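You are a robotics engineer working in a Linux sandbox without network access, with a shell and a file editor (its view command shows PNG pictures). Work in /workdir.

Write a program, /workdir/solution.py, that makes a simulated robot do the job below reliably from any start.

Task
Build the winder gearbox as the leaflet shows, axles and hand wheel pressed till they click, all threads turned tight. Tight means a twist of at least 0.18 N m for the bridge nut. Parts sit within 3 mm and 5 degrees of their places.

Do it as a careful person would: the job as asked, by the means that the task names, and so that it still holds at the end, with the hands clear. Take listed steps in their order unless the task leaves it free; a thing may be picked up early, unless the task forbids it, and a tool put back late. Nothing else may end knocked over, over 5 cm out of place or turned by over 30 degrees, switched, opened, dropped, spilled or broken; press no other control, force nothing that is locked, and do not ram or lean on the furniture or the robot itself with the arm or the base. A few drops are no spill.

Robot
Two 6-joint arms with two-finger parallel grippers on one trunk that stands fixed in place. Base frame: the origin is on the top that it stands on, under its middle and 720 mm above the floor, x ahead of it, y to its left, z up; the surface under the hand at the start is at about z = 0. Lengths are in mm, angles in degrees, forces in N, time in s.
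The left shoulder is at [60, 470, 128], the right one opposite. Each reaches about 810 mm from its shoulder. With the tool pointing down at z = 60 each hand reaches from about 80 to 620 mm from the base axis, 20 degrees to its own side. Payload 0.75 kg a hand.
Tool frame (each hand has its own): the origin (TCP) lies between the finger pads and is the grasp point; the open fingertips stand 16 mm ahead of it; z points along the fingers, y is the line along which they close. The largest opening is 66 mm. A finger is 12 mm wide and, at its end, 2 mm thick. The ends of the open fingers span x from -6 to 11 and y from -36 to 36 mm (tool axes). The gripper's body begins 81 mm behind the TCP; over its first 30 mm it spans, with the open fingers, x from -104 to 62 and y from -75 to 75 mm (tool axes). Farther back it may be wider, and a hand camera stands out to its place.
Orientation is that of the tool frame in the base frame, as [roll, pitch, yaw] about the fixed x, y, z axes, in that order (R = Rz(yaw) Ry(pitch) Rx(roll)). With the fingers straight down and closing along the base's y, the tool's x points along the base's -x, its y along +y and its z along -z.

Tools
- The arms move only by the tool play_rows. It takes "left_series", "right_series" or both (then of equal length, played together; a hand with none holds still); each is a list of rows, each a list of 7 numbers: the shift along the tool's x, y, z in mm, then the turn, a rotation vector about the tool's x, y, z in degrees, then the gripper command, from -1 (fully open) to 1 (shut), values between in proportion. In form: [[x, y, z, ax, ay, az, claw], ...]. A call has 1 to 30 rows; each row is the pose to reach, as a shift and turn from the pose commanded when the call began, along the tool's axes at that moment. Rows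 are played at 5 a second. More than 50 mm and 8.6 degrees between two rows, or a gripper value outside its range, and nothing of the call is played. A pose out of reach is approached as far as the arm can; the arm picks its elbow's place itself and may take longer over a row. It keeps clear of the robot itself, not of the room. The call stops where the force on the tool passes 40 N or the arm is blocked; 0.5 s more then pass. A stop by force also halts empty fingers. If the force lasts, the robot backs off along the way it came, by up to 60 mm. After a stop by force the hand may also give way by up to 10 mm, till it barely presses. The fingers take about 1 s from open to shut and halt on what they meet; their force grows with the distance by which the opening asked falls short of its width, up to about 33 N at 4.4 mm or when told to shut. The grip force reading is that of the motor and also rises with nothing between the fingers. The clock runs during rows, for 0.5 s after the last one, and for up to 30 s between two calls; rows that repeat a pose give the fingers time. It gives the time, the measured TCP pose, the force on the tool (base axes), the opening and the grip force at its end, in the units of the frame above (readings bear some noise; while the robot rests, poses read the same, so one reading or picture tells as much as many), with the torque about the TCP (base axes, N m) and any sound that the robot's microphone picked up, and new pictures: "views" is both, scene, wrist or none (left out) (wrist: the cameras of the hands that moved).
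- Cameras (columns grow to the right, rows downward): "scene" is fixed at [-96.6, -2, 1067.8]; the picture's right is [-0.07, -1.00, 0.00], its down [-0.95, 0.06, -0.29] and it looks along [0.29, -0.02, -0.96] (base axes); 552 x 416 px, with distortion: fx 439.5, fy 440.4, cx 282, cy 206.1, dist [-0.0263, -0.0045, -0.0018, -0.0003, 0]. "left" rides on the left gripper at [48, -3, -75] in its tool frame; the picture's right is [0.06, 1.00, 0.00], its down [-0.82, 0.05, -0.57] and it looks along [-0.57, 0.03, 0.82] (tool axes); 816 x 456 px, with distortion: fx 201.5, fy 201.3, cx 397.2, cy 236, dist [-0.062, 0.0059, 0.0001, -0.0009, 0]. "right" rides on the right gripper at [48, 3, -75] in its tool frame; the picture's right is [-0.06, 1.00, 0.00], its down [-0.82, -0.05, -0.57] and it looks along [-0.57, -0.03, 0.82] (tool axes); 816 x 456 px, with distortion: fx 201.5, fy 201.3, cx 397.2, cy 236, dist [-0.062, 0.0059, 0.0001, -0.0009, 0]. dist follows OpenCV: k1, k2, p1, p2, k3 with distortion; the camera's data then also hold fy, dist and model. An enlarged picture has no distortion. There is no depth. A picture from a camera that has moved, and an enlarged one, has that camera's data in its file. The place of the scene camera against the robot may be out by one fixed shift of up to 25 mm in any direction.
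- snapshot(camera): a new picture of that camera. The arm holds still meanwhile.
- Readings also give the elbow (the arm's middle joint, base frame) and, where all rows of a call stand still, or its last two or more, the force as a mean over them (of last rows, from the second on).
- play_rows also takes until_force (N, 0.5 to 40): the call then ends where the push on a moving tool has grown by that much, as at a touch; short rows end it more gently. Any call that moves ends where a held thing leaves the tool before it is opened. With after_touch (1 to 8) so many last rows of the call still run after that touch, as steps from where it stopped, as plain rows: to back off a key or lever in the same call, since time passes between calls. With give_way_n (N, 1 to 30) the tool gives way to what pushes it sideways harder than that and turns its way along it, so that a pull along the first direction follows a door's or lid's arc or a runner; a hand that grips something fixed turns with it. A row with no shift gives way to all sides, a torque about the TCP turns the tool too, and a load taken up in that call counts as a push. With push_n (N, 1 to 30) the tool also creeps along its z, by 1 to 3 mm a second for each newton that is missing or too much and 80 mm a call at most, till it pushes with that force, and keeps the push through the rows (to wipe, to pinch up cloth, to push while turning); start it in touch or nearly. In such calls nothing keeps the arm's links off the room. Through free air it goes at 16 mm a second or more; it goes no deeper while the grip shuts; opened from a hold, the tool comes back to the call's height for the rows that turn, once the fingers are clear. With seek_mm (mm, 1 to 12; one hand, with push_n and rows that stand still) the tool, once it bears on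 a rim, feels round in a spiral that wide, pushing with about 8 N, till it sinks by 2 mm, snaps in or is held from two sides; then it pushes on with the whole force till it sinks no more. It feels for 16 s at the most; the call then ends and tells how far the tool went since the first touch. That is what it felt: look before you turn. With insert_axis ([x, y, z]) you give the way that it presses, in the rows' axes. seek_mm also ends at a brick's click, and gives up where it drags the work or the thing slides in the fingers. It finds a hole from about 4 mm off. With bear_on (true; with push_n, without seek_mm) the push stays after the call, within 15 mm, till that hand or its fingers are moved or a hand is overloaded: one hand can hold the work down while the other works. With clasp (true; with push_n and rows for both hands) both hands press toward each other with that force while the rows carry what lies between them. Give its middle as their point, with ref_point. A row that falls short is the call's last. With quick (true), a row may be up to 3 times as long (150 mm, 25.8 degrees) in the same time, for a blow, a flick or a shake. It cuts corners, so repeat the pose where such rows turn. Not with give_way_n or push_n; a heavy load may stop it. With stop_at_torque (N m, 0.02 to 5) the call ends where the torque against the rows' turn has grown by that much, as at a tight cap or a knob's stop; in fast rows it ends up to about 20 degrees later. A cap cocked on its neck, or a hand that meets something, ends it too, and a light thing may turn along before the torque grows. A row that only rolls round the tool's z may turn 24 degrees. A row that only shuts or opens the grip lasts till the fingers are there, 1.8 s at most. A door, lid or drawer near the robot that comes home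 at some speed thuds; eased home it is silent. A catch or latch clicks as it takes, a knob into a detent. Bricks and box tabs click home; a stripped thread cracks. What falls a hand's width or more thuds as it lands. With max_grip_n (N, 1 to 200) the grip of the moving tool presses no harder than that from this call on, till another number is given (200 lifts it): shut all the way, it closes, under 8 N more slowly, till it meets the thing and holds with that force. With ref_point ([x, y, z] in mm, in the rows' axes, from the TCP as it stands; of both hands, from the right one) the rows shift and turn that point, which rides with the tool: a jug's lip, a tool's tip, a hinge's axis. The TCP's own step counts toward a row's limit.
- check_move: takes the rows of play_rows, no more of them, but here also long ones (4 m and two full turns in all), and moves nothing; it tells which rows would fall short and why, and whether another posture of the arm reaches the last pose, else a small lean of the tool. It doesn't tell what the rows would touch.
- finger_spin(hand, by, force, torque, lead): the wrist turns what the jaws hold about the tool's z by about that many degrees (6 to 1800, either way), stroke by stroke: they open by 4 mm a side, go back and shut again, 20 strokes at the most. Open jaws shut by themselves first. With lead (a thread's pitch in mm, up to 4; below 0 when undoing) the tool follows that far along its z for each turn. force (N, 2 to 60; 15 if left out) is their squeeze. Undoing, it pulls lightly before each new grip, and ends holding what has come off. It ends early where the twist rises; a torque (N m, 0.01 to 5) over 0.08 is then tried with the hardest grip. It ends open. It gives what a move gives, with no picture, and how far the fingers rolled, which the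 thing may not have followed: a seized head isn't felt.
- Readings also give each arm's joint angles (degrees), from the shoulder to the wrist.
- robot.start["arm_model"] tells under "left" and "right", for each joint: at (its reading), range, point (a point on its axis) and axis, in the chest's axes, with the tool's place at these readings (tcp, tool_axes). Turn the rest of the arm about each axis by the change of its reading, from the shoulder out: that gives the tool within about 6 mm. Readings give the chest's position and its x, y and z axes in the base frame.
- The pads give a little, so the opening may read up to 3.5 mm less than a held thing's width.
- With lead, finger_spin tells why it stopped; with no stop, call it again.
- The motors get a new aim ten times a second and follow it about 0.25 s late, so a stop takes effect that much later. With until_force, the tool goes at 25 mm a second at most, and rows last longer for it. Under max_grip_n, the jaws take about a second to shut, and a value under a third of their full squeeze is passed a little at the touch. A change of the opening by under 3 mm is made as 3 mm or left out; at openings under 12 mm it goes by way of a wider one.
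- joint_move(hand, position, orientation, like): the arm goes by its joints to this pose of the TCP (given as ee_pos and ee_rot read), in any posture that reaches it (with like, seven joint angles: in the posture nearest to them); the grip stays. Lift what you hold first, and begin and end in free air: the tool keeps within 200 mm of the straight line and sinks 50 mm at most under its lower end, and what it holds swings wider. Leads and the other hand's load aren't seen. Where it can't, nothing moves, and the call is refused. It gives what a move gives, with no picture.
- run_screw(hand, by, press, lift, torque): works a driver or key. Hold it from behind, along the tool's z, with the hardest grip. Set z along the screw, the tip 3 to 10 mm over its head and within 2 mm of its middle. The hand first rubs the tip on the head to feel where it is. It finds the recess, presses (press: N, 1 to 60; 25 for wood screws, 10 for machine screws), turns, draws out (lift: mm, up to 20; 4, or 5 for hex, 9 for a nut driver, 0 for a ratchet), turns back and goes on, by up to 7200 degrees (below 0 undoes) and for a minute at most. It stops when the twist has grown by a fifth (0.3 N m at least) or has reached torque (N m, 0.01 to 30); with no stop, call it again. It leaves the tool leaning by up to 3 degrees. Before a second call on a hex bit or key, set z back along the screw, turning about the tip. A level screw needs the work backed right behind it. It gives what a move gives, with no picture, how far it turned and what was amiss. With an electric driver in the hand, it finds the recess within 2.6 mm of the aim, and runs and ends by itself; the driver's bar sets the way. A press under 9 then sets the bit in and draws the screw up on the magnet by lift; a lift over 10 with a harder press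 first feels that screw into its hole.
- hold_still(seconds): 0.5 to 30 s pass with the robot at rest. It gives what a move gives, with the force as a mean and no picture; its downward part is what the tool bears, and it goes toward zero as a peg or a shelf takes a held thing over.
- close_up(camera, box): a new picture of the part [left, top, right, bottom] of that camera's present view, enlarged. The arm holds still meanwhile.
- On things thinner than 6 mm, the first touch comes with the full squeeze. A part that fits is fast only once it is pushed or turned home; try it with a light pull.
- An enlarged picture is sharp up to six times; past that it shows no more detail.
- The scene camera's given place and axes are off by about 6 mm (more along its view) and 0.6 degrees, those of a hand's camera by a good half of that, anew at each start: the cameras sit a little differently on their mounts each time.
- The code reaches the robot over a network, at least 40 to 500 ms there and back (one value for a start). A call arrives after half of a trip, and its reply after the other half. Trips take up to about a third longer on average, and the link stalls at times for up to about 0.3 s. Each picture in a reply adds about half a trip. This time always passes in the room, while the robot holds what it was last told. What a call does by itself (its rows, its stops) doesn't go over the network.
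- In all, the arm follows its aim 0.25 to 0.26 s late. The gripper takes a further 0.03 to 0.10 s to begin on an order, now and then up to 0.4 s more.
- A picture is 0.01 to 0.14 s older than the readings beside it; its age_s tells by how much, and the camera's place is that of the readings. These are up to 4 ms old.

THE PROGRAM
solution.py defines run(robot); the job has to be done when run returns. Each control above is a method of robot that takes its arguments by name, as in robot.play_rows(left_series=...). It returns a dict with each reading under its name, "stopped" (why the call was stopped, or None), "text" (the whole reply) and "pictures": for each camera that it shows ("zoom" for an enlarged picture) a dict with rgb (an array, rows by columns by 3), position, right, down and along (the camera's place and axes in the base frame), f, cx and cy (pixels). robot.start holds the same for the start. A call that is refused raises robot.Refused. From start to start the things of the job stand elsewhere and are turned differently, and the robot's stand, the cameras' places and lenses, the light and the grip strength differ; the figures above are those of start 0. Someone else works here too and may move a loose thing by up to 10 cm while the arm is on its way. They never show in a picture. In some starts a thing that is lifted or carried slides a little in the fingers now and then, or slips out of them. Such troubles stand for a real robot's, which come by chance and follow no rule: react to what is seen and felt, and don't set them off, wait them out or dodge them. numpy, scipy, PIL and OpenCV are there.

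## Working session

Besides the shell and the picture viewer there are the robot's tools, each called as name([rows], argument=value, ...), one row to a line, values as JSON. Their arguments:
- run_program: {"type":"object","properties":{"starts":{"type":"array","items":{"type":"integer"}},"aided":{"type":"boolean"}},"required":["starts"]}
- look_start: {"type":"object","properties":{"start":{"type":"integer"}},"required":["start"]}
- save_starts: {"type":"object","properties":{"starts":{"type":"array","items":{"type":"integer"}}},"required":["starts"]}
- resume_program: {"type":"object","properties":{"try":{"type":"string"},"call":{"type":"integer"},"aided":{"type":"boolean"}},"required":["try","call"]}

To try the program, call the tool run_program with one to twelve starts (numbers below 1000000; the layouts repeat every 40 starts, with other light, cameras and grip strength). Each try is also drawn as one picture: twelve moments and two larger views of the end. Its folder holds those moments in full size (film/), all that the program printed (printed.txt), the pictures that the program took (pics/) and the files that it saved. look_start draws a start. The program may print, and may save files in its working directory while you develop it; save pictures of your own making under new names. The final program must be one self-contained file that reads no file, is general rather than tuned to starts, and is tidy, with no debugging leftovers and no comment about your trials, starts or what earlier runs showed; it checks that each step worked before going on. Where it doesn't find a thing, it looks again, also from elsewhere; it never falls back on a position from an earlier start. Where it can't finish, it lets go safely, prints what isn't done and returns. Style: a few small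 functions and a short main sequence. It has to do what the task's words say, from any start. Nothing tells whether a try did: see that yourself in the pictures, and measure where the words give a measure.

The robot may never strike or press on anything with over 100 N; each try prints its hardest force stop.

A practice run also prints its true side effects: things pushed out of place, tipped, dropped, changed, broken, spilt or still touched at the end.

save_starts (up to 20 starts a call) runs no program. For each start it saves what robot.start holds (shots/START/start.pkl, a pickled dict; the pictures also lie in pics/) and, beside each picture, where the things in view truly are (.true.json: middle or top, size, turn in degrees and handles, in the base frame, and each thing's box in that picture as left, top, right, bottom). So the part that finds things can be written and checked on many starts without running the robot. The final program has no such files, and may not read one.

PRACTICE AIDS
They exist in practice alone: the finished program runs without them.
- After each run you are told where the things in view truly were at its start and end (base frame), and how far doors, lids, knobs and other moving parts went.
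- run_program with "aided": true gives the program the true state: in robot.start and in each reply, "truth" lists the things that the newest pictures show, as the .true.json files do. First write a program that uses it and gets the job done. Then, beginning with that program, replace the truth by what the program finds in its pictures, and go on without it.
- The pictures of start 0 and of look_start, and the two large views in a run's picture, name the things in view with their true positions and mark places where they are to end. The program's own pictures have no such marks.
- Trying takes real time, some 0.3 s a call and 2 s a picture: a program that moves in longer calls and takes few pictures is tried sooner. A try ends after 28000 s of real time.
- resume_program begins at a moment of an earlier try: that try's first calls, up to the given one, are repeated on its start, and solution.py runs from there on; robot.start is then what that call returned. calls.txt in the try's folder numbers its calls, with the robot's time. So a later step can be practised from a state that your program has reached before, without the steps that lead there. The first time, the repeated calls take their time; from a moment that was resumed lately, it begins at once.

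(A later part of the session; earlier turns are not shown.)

View /workdir/tmp/a.png

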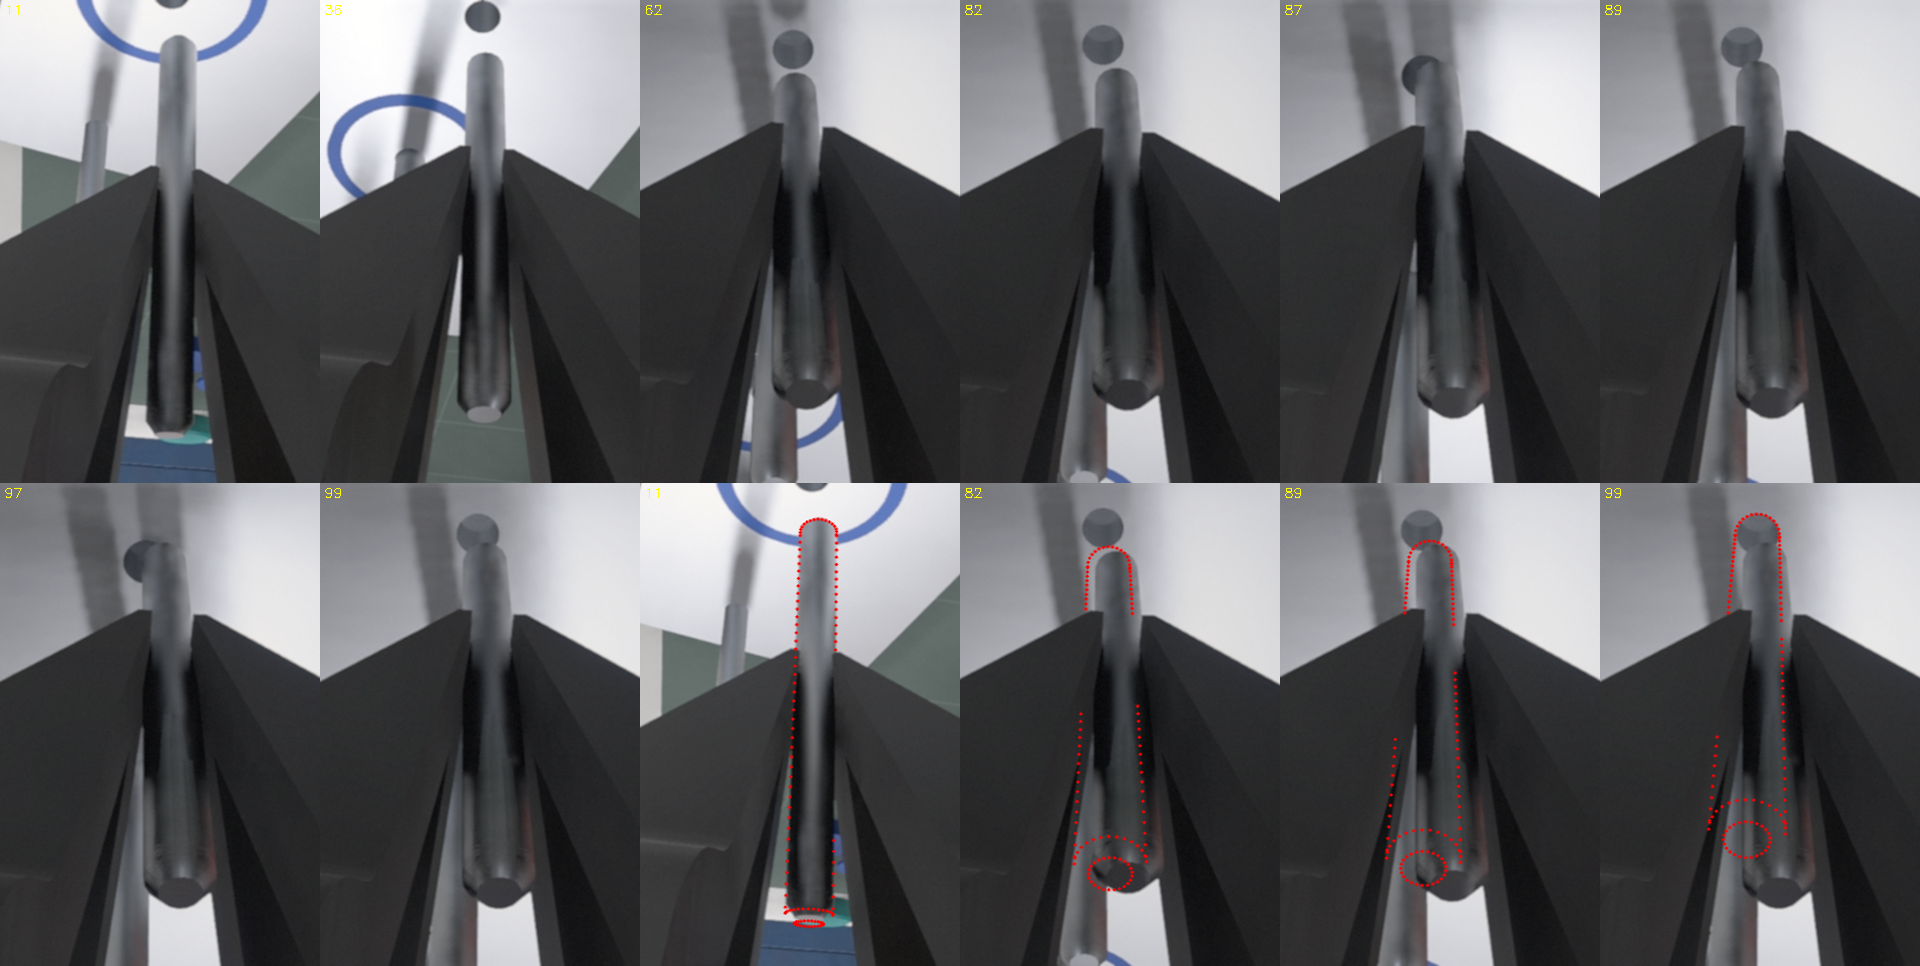

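View /workdir/tmp/b.png

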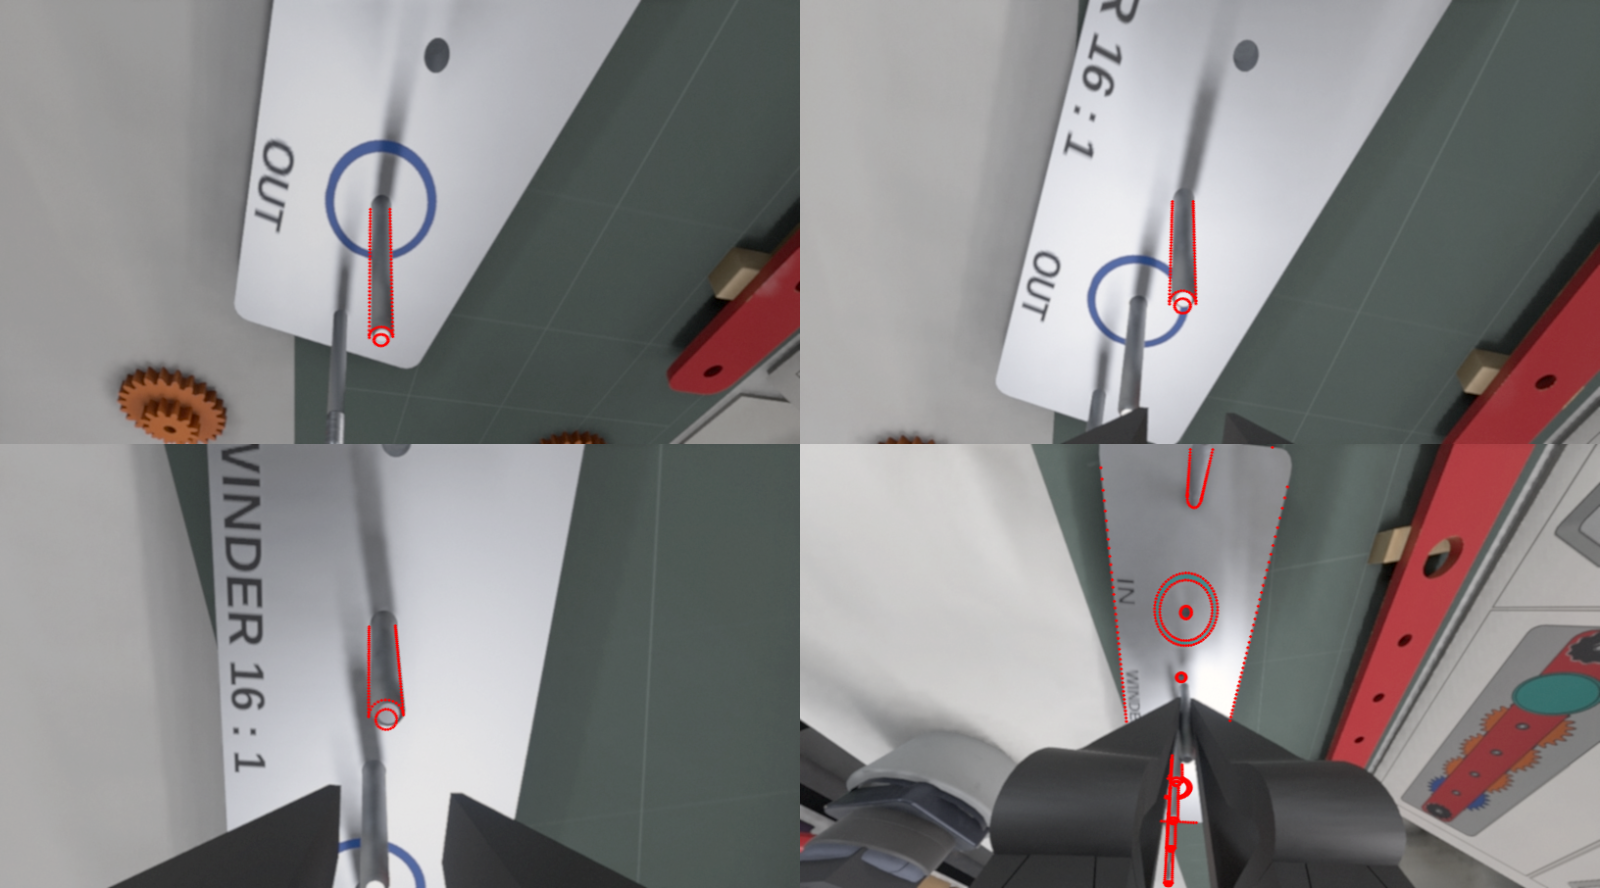

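```bash
cd /workdir; ls; wc -l src/*.py; cat src/a_math.py src/b_shapes.py
```

```text
old
pics
runs
shots
solution.py
src
start0
tmp
  116 src/a_math.py
  138 src/b_shapes.py
  121 src/c_vision.py
  120 src/d_arm.py
   34 src/dev.py
   63 src/e_cal.py
   58 src/x_exp.py
  650 total
from collections import namedtuple

import cv2
import numpy as np
from numpy.linalg import inv, norm
from scipy.ndimage import gaussian_filter1d
from scipy.optimize import least_squares
from scipy.spatial.transform import Rotation

UP = np.array([0.0, 0.0, 1.0])

# ---------------------------------------------------------------- poses (mm, degrees)


def pose(place=(0, 0, 0), turn=(0, 0, 0)):
    """A 4 x 4 pose from a place and a rotation vector."""
    T = np.eye(4)
    T[:3, :3] = cv2.Rodrigues(np.radians(np.array(turn, float)))[0]
    T[:3, 3] = place
    return T


def shift(x, y, z):
    return pose((x, y, z))


def spin(axis, angle):
    return pose(turn=np.eye(3)[axis] * angle)


def twist(x):
    return pose(x[:3], x[3:6])


def untwist(T):
    return np.r_[T[:3, 3], Rotation.from_matrix(T[:3, :3]).as_rotvec(degrees=True)]


def carry(T, points):
    return np.asarray(points, float) @ T[:3, :3].T + T[:3, 3]


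def unit(v):
    return v / (norm(v, axis=-1, keepdims=True) + 1e-12)


def heading(v):
    return np.degrees(np.arctan2(v[1], v[0]))


def wrap(angle):
    return (angle + 180) % 360 - 180


def downward(place, yaw, lean=0):
    """Fingers down, the camera on the side `yaw`; `lean` tips the fingers away from it."""
    return pose(place, (0, 0, yaw)) @ spin(0, 180) @ spin(1, -lean)


# ---------------------------------------------------------------- arm geometry

SHOULDER = np.array([60.0, 470.0, 128.0])
UPPER_ARM, FOREARM, HAND = np.hypot(300, 60), 300.0, 199.7
CRANK = np.degrees(np.arctan2(60, 300))
STIFFNESS = np.array([0.75, 4.4, 4.0, 0.18, 0.65, 0.18])  # N m per degree
FRICTION = np.array([0.35, 0.6, 0.5, 0.25, 0.2, 0.35])  # degrees that a joint trails its aim
MOUNT = {1: twist([47.6, -2.9, -74.1, -28.07, -26.45, 83.63]),
         -1: twist([48.0, 3.05, -74.7, -26.86, -28.53, 90.21])}


def links(q, side):
    """The frames after each joint: waist, shoulder, elbow, forearm roll, wrist pitch, tool roll."""
    frames = [pose(SHOULDER * [1, side, 1], (0, 0, q[0]))]
    for step in (spin(1, q[1]), pose((60, 0, 300), (0, q[2] - 90, 0)),
                 pose((FOREARM, 0, 0), (q[3], 0, 0)), spin(1, q[4]),
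                 spin(1, 90) @ pose((0, 0, HAND), (0, 0, q[5]))):
        frames.append(frames[-1] @ step)
    return frames


def tool_at(q, side):
    return links(q, side)[-1]


def wrist_of(T, side):
    return T[:3, 3] - HAND * T[:3, 2] - SHOULDER * [1, side, 1]


def joints_for(T, side):
    wrist = wrist_of(T, side)
    span = norm(wrist)

    def corner(a, b, c):
        return np.degrees(np.arccos(np.clip((a * a + b * b - c * c) / (2 * a * b), -1, 1)))

    waist = heading(wrist)
    shoulder = heading((wrist[2], norm(wrist[:2]))) - corner(UPPER_ARM, span, FOREARM) - CRANK
    elbow = 180 - corner(UPPER_ARM, FOREARM, span) + CRANK
    rest = inv(spin(2, waist) @ spin(1, shoulder + elbow - 90)) @ T @ spin(1, -90)
    return np.r_[waist, shoulder, elbow, Rotation.from_matrix(rest[:3, :3]).as_euler("XYX", degrees=True)]


def sag(q):
    """How far each motor's aim must lead its joint to bear the arm's weight."""
    waist, *_, tool = links(q, 1)
    out, across = tool[:3, 2] @ waist[:3, :2]
    upper, fore = np.sin(np.radians(q[1] + CRANK)), np.sin(np.radians(q[1] + q[2]))
    return np.array([0, -0.45 * upper - 0.9 * fore - 0.3 * out, -0.63 * fore - 0.2 * out,
                     0.6 * across, -0.25 * out, 0])


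def yielding(q, side, force, point):
    """How far the aims must lead the joints to push with this force at this point."""
    torques = [np.cross(point - frame[:3, 3], force) @ frame[:3, axis] / 1000
               for frame, axis in zip(links(q, side), (2, 1, 1, 0, 1, 2))]
    return np.array(torques) / STIFFNESS


# ---------------------------------------------------------------- shapes

Tier = namedtuple("Tier", "foot top radius bevel teeth", defaults=(0, None))


def strokes(corners, spacing=1.0):
    """Points along a chain of corners, each with its direction, as rows of six."""
    corners = np.asarray(corners, float)
    rows = []
    for a, b in zip(corners, corners[1:]):
        count = max(1, round(norm(b - a) / spacing))
        rows += [np.r_[a + (b - a) * (i + 0.5) / count, unit(b - a)] for i in range(count)]
    return np.array(rows)


def circle(radius, z, x=0.0):
    a = np.linspace(0, 2 * np.pi, int(20 + 3 * radius), endpoint=False)
    return np.c_[x + radius * np.cos(a), radius * np.sin(a), z + 0 * a, -np.sin(a), np.cos(a), 0 * a]


def toothed(count, flank, z):
    """The rim of a toothed face; `flank` runs from a tooth's middle to the gap, as (pitches, radius)."""
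    tooth = [(-s, r) for s, r in flank[:0:-1]] + list(flank)
    rims = [[(r * np.cos(2 * np.pi * (i + s) / count), r * np.sin(2 * np.pi * (i + s) / count), z)
             for s, r in tooth] for i in range(count)]
    return np.vstack([strokes(rim, 2) for rim in rims])


class Turned:
    """A round part standing on its foot: tiers about a bore with a bevelled mouth."""

    def __init__(self, *tiers, bore=0.0, mouth=0.0):
        self.tiers, self.bore = tiers, bore + mouth
        self.height, self.radius = tiers[-1].top, max(tier.radius for tier in tiers)
        rims = [circle(self.bore, self.height)] if bore else []
        rims += [circle(bore, self.height - mouth)] if mouth else []
        for foot, top, radius, bevel, teeth in tiers:
            if teeth:
                rims.append(toothed(*teeth, top))
            else:
                rims += [circle(radius, foot), circle(radius - bevel, top)]
                rims += [circle(radius, top - bevel)] if bevel else []
        self.rims = np.vstack(rims)

    def edges(self, eye):
        found = [self.rims]
        for tier in self.tiers:
            for side in (1, -1) if not tier.teeth else ():
                a = np.arctan2(eye[1], eye[0]) + side * np.arccos(min(1, tier.radius / norm(eye[:2])))
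                x, y = tier.radius * np.cos(a), tier.radius * np.sin(a)
                found.append(strokes([(x, y, tier.foot), (x, y, tier.top - tier.bevel)], 1.5))
        return np.vstack(found)

    def gap(self, p):
        r, z = np.hypot(p[..., 0], p[..., 1]), p[..., 2]
        outside = [np.maximum(r - tier.radius, np.maximum(tier.foot - z, z - tier.top)) for tier in self.tiers]
        return np.maximum(np.min(outside, axis=0), self.bore - r if self.bore else -r - 9)


class Plate:
    """A slab with rounded corners and circles, as (x, radius), on its top."""

    def __init__(self, length, width, height, corner, circles=()):
        self.half = np.array([length, width, height]) / 2
        self.height, self.radius = height, norm(self.half[:2])
        x, y = self.half[:2]
        sides = [strokes(ends, 3) for z in (0.6, height) for s in (1, -1)
                 for ends in ([(corner - x, s * y, z), (x - corner, s * y, z)],
                              [(s * x, corner - y, z), (s * x, y - corner, z)])]
        self.rims = np.vstack(sides + [circle(radius, height, at) for at, radius in circles])

    def edges(self, eye):
        return self.rims

    def gap(self, p):
        return (abs(p - UP * self.half) - self.half).max(-1)


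class Fingers:
    """Both fingers in the tool frame, at some opening."""

    def __init__(self, width):
        self.width = width

    def edges(self, eye):
        return np.vstack([strokes((chain + [0, self.width / 2, 0]) * [1, s, 1])
                          for s in (1, -1) for chain in FINGER_EDGES])

    def gap(self, p):
        x, y, back = p[..., 0], abs(p[..., 1]) - self.width / 2, TIP[2] - p[..., 2]
        return np.max([-back, back - 100, 0.105 * back - y, y - np.interp(back, (0, 56, 96), (2, 26, 30)),
                       np.interp(back, (0, 70), (TIP[0] - 5, -29)) - x,
                       x - np.interp(back, (0, 54, 70), (TIP[0] + 5, 20, 30))], axis=0)


TIP = np.array([3.1, 0.0, 16.7])
FINGER_EDGES = TIP + [[(5, 2, 0), (10.5, 14.3, -28)], [(5, 0, 0), (-5, 0, 0)], [(-5, 0, 0), (-11.7, 1.85, -20)]]

PITCH, STUD_X, BED_TOP = 36.35, 115.0, 14.0
WHEEL_TEETH = 24, [(0, 25.7), (0.075, 25.7), (0.225, 24), (0.3, 21.5), (0.5, 21.5)]
PINION_TEETH = 12, [(0, 13.7), (0.06, 13.7), (0.225, 12), (0.26, 9.5), (0.5, 9.5)]
LOBES = 12, [(0, 13), (0.3, 11.9), (0.5, 11.7)]


def tube(height):
    return Turned(Tier(0, height, 6.5, 0.4), bore=3.15, mouth=0.6)


SHAPES = {
    "bed": Plate(260, 76.1, BED_TOP, 8, [(i * PITCH, 3) for i in range(-2, 3)]
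                 + [(i * PITCH, radius) for i in (-2, 2) for radius in (14.15, 16.95)]),
    "stud": Turned(Tier(0, 64, 3, 1.2)),
    "axle": Turned(Tier(0, 64, 3, 1.2)),
    "short spacer": tube(9), "medium spacer": tube(18), "long spacer": tube(27), "pillar": tube(48),
    "input gear": Turned(Tier(0, 8, 13.7, 0, PINION_TEETH), Tier(8, 59, 7, 0.4), Tier(59, 67, 5, 0.4),
                         bore=3.15, mouth=0.5),
    "double gear": Turned(Tier(0, 8, 25.7, 0, WHEEL_TEETH), Tier(8, 17, 13.7, 0, PINION_TEETH), bore=3.15),
    "output gear": Turned(Tier(0, 8, 25.7, 0, WHEEL_TEETH), Tier(8, 20, 15.3), bore=3.15),
    "nut": Turned(Tier(0, 14, 13, 0, LOBES), bore=3.25),
    "hand wheel": Turned(Tier(4, 14, 22, 1.5)),
}


class Thing:
    """A shape at a pose; with a `base`, the pose is reckoned from that thing and rides with it."""

    def __init__(self, name, at, base=None, shape=None):
        self.name, self.at, self.base, self.shape = name, at, base, shape or SHAPES[name]

    @property
    def T(self):
        return self.at if self.base is None else self.base.T @ self.at

    def gap(self, points):
        """Roughly how far these points lie outside of it."""
        return self.shape.gap(carry(inv(self.T), points))
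```

```bash
cd /workdir; cat src/c_vision.py src/d_arm.py
```

```text
# ---------------------------------------------------------------- pictures


class View:
    """A picture taken from the pose T, with the fingers that stand in it."""

    def __init__(self, picture, T, fingers):
        self.rgb = picture["rgb"].astype(np.float32) + 8
        self.f = np.array([picture["f"], picture.get("fy", picture["f"])])
        self.centre = np.array([picture["cx"], picture["cy"]])
        self.T, self.fingers = T, fingers

    def pixels(self, points, camera=None):
        p = carry(inv(self.T if camera is None else camera), points)
        return np.clip(p[..., :2] / np.maximum(p[..., 2:], 1e-3), -9, 9) * self.f + self.centre

    def ground(self, uv, z):
        """Where the rays of these pixels are at the height z."""
        xy = (np.asarray(uv, float) - self.centre) / self.f
        ray = np.concatenate([xy, np.ones_like(xy[..., :1])], -1) @ self.T[:3, :3].T
        return self.T[:3, 3] + ray * (z - self.T[2, 3]) / np.minimum(ray[..., 2:], -1e-3)

    def sample(self, uv, image=None):
        """Colours at an array of pixels, NaN outside the picture."""
        uv = uv.astype(np.float32)
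        return cv2.remap(self.rgb if image is None else image, uv[..., 0], uv[..., 1], cv2.INTER_LINEAR,
                         borderMode=cv2.BORDER_CONSTANT, borderValue=(np.nan,) * 4)

    def hides(self, points, screens):
        """Which points lie outside the picture, or behind the fingers or one of `screens`."""
        rays = points[:, None] + unit(self.T[:3, 3] - points)[:, None] * SIGHT_STEPS[:, None]
        hidden = (abs(self.pixels(points) / self.rgb.shape[1::-1] - 0.5) > 0.495).any(1)
        for thing in screens:
            hidden |= (thing.gap(rays) < -0.05).any(1)
        return hidden | (self.fingers.gap(rays) < 0.3).any(1)

    def outline(self, things, screens=()):
        """The edges of these things that should show."""
        found = [moved(thing.T, thing.shape.edges(carry(inv(thing.T), self.T[:3, 3]))) for thing in things]
        edges = np.vstack(found)
        return edges[~self.hides(edges[:, :3], {*things, *screens})]

    def across(self, edges):
        """Each edge point's pixel, the way across the edge there, and the pixels per mm."""
        uv = self.pixels(edges[:, :3])
        along = self.pixels(edges[:, :3] + 0.1 * edges[:, 3:]) - uv
        depth = carry(inv(self.T), edges[:, :3])[:, 2:]
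        return uv, unit(along[:, ::-1] * [1, -1]), self.f[0] / np.maximum(depth, 10)


SIGHT_STEPS = np.r_[0.5, 1, 2, 3, np.arange(4, 60, 2), np.arange(60, 260, 5)]


def moved(T, edges):
    return np.c_[carry(T, edges[:, :3]), edges[:, 3:] @ T[:3, :3].T]


def trace(view, edges, reach):
    """Finds each edge within `reach` mm: its pixel, and the way across it, scaled to mm and by trust."""
    uv, normal, scale = view.across(edges)
    offsets = np.arange(-reach - 1, reach + 1, 0.1)
    line = uv[:, None] + (normal * scale)[:, None] * offsets[:, None]
    aside = (normal[:, ::-1] * [1, -1] * scale)[:, None]
    colours = np.mean([view.sample(line + aside * s) for s in (-0.25, 0, 0.25)], axis=0)
    sigma = max(1.2, 10 / np.median(scale))
    slope = np.nan_to_num(norm(gaussian_filter1d(colours, sigma, axis=1, order=1), axis=2))
    contrast = np.nan_to_num(2.5 * sigma * slope / gaussian_filter1d(colours.mean(2), sigma, axis=1))
    peak = (slope >= np.roll(slope, 1, 1)) & (slope > np.roll(slope, -1, 1)) & (abs(offsets) < reach)
    merit = peak * np.minimum(contrast, 0.3) * np.exp(-(offsets / reach) ** 2)
    rows, best = np.arange(len(uv)), np.clip(merit.argmax(1), 1, len(offsets) - 2)
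    a, b, c = (slope[rows, best + i] for i in (-1, 0, 1))
    offset = offsets[best] + 0.1 * np.clip((a - c) / (2 * (a - 2 * b + c) - 1e-9), -1, 1)
    trust = (merit[rows, best] > 0) * np.clip(contrast[rows, best] / 0.15 - 0.3, 0, 1)
    return uv + normal * scale * offset[:, None], normal / scale * trust[:, None]


def fit(view, T, edges, doubt, reaches=(1.5, 1.0, 0.6, 0.4)):
    """Refines the pose T of what has these edges; `doubt` is how far each freedom may be off.

    Returns the pose and the share of the edges that were met."""
    if len(edges) < 12:
        return T, 0.0
    edges, x = moved(inv(T), edges), np.zeros(6)
    for reach in reaches:
        uv, normal = trace(view, moved(T @ twist(x), edges), reach)

        def misfit(x):
            off = view.pixels(carry(T @ twist(x), edges[:, :3])) - uv
            return np.r_[(off * normal).sum(1), 0.05 * len(edges) ** 0.5 * x / doubt]

        x = least_squares(misfit, x, loss=lambda z: lenient(z, len(edges)), f_scale=reach / 3, max_nfev=20).x
    trust = norm(normal * view.across(moved(T @ twist(x), edges))[2], axis=1)
    return T @ twist(x), np.mean(trust * (abs(misfit(x)[:-6]) < 0.25 * trust))


def lenient(z, count):
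    """A loss that forgives outliers among the first `count` residuals only."""
    loss = np.array([z, np.ones_like(z), np.zeros_like(z)])
    t = 1 + z[:count]
    loss[:, :count] = np.log(t), 1 / t, -1 / t ** 2
    return loss


def match(view, edges, moves, blur):
    """How well the picture bears out these edges, shifted by each of `moves`: up to 1."""
    if len(edges) < 12:
        return np.zeros(len(moves))
    _, normal, scale = view.across(edges)
    sigma = max(0.8, blur * np.median(scale))
    smooth = cv2.GaussianBlur(np.log(view.rgb), (0, 0), sigma)
    uv = view.pixels(edges[:, :3] + moves[:, None])
    gx, gy = (np.nan_to_num(view.sample(uv, cv2.Sobel(smooth, -1, i, 1 - i) * sigma * 0.3)) for i in (1, 0))
    across, whole = ((gx * normal[:, :1] + gy * normal[:, 1:]) ** 2).sum(2), (gx ** 2 + gy ** 2).sum(2)
    return ((2 * across - whole) / (whole + 0.08 ** 2)).mean(1)


def grid(reach, step):
    x, y = np.meshgrid(*[np.arange(-reach, reach + step / 2, step)] * 2)
    return np.c_[x.ravel(), y.ravel(), 0 * x.ravel()]


# ---------------------------------------------------------------- one arm


class Arm:
    """Moves in true poses: `fault` holds its joints' offsets and what is left of its camera's."""

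    def __init__(self, robot, side, readings):
        self.robot, self.side, self.readings = robot, side, readings
        self.name = "left" if side > 0 else "right"
        self.fault, self.mount = np.zeros(12), MOUNT[side]
        self.opening, self.command, self.heard = 66.0, None, ""

    def call(self, control, **arguments):
        reply = getattr(self.robot, control)(**arguments)
        self.readings.update(reply)
        self.heard += " ".join(line for line in reply["text"].split("\n") if line.startswith("heard"))
        return reply

    def reading(self, key):
        return self.readings[f"{self.name}_{key}"]

    @property
    def q(self):
        turn = Rotation.from_euler("xyz", self.reading("ee_rot"), degrees=True).as_rotvec(degrees=True)
        return joints_for(pose(self.reading("ee_pos"), turn), self.side)

    @property
    def T(self):
        return tool_at(self.q + self.fault[:6], self.side)

    def camera(self, q, fault):
        return tool_at(q + fault[:6], self.side) @ twist(fault[6:]) @ self.mount

    def aim(self, T):
        q = joints_for(T, self.side) - self.fault[:6]
        return q + sag(q)

    def jump(self, q):
        """Goes to these joint aims by the robot's own planner, which also makes the command known."""
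        T = tool_at(q, self.side)
        self.call("joint_move", hand=self.name, position=T[:3, 3].tolist(),
                  orientation=Rotation.from_matrix(T[:3, :3]).as_euler("xyz", degrees=True).tolist())
        self.command = q

    def play(self, aims, **options):
        """Plays joint aims, one a row; returns whether all of them were played."""
        for first in range(0, len(aims), 30):
            origin, batch = inv(tool_at(self.command, self.side)), aims[first:first + 30]
            rows = [[*untwist(origin @ tool_at(q, self.side)).tolist(), 1 - self.opening / 33] for q in batch]
            if self.call("play_rows", **{self.name + "_series": rows}, views="none", **options)["stopped"]:
                self.command = self.q
                return False
            self.command = batch[-1]
        return True

    def travel(self, T, rest=2):
        """Goes through free air, the TCP in a straight line and the wrist the way its joints allow."""
        start, end = self.command, self.aim(T)
        a, b = tool_at(start, self.side), tool_at(end, self.side)
        count = int(max(norm(b[:3, 3] - a[:3, 3]) / 35, abs(end - start).max() / 5,
                        (abs(end - start)[[0, 5]].sum() + abs(end - start)[3]) / 7)) + 1
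        aims = []
        for share in np.arange(1, count + 1) / count:
            step = tool_at(start + (end - start) * share, self.side)
            step[:3, 3] = a[:3, 3] + (b[:3, 3] - a[:3, 3]) * share
            aims.append(joints_for(step, self.side))
        return self.play(aims + [end] * rest)

    def glide(self, T, step=10, rest=2, **options):
        """Goes in a straight line from where the tool is, leading each joint by its friction."""
        origin = self.T
        way = untwist(inv(origin) @ T)
        count = int(max(norm(way[:3]) / step, norm(way[3:]) / 5)) + 1
        aims = np.array([self.aim(origin @ twist(way * i / count)) for i in range(count + 1)])
        aims = list(aims[1:] + FRICTION * np.clip((aims[1:] - aims[0]) / 0.15, -1, 1))
        return self.play(aims + aims[-1:] * rest, **options)

    def settle(self, T, point, across=0.5, upright=2.0):
        """Glides to T until `point`, given in the tool frame, is that near to its place."""
        for _ in range(6):
            self.glide(T)
            off = carry(T, point) - carry(self.T, point)
            if norm(off[:2]) < across and abs(off[2]) < upright:
                break

    def grip(self, opening, **options):
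        rows = 2 + int(abs(self.reading("gripper_width") - opening) / 12)
        self.opening = opening
        self.play([self.command] * rows, **options)

    def look(self, points):
        """An enlarged picture that takes in these points."""
        T = self.camera(self.q, self.fault)
        p = carry(inv(T), points)
        xy = np.clip(p[:, :2] / np.maximum(p[:, 2:], 1), -2, 2)
        lens = self.robot.start["pictures"][self.name] if self.name in self.robot.start["pictures"] else LENS
        uv = xy * (1 + lens["dist"][0] * np.minimum((xy ** 2).sum(1, keepdims=True), 3)) * lens["f"]
        uv += (lens["cx"], lens["cy"])
        size = np.array([816, 456])
        half = size / 2 * np.clip(((np.ptp(uv, axis=0) + 10) / size).max(), 1 / 6, 0.8)
        middle = np.clip((uv.min(0) + uv.max(0)) / 2, half, size - half)
        box = [int(round(edge)) for edge in (*(middle - half), *(middle + half))]
        picture = self.robot.close_up(camera=self.name, box=box)["pictures"]["zoom"]
        return View(picture, T, Thing("fingers", self.T, shape=Fingers(self.reading("gripper_width"))))

    def find_fingers(self):
        """Learns how the camera sits on its mount from where it sees the fingers."""
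        edges = moved(self.T, Fingers(self.reading("gripper_width")).edges(None))
        view = self.look(carry(self.T, TIP + [(x, y, 0) for x in (-25, 25) for y in (-60, 60)]))
        moves = np.array([move + UP * z for move in grid(9, 1) for z in np.arange(-15, 16, 1.5)]) @ self.T[:3, :3].T
        best = pose(moves[match(view, edges, moves, 0.7).argmax()])
        found, share = fit(view, best @ self.T @ pose(TIP), moved(best, edges), np.repeat([5, 0.2], 3), (1.5, 1, 0.7))
        if share > 0.6:
            self.mount = pose(TIP) @ inv(found) @ self.T @ self.mount
        return share > 0.6


LENS = dict(f=201.5, cx=397.2, cy=236, dist=[-0.062])
```

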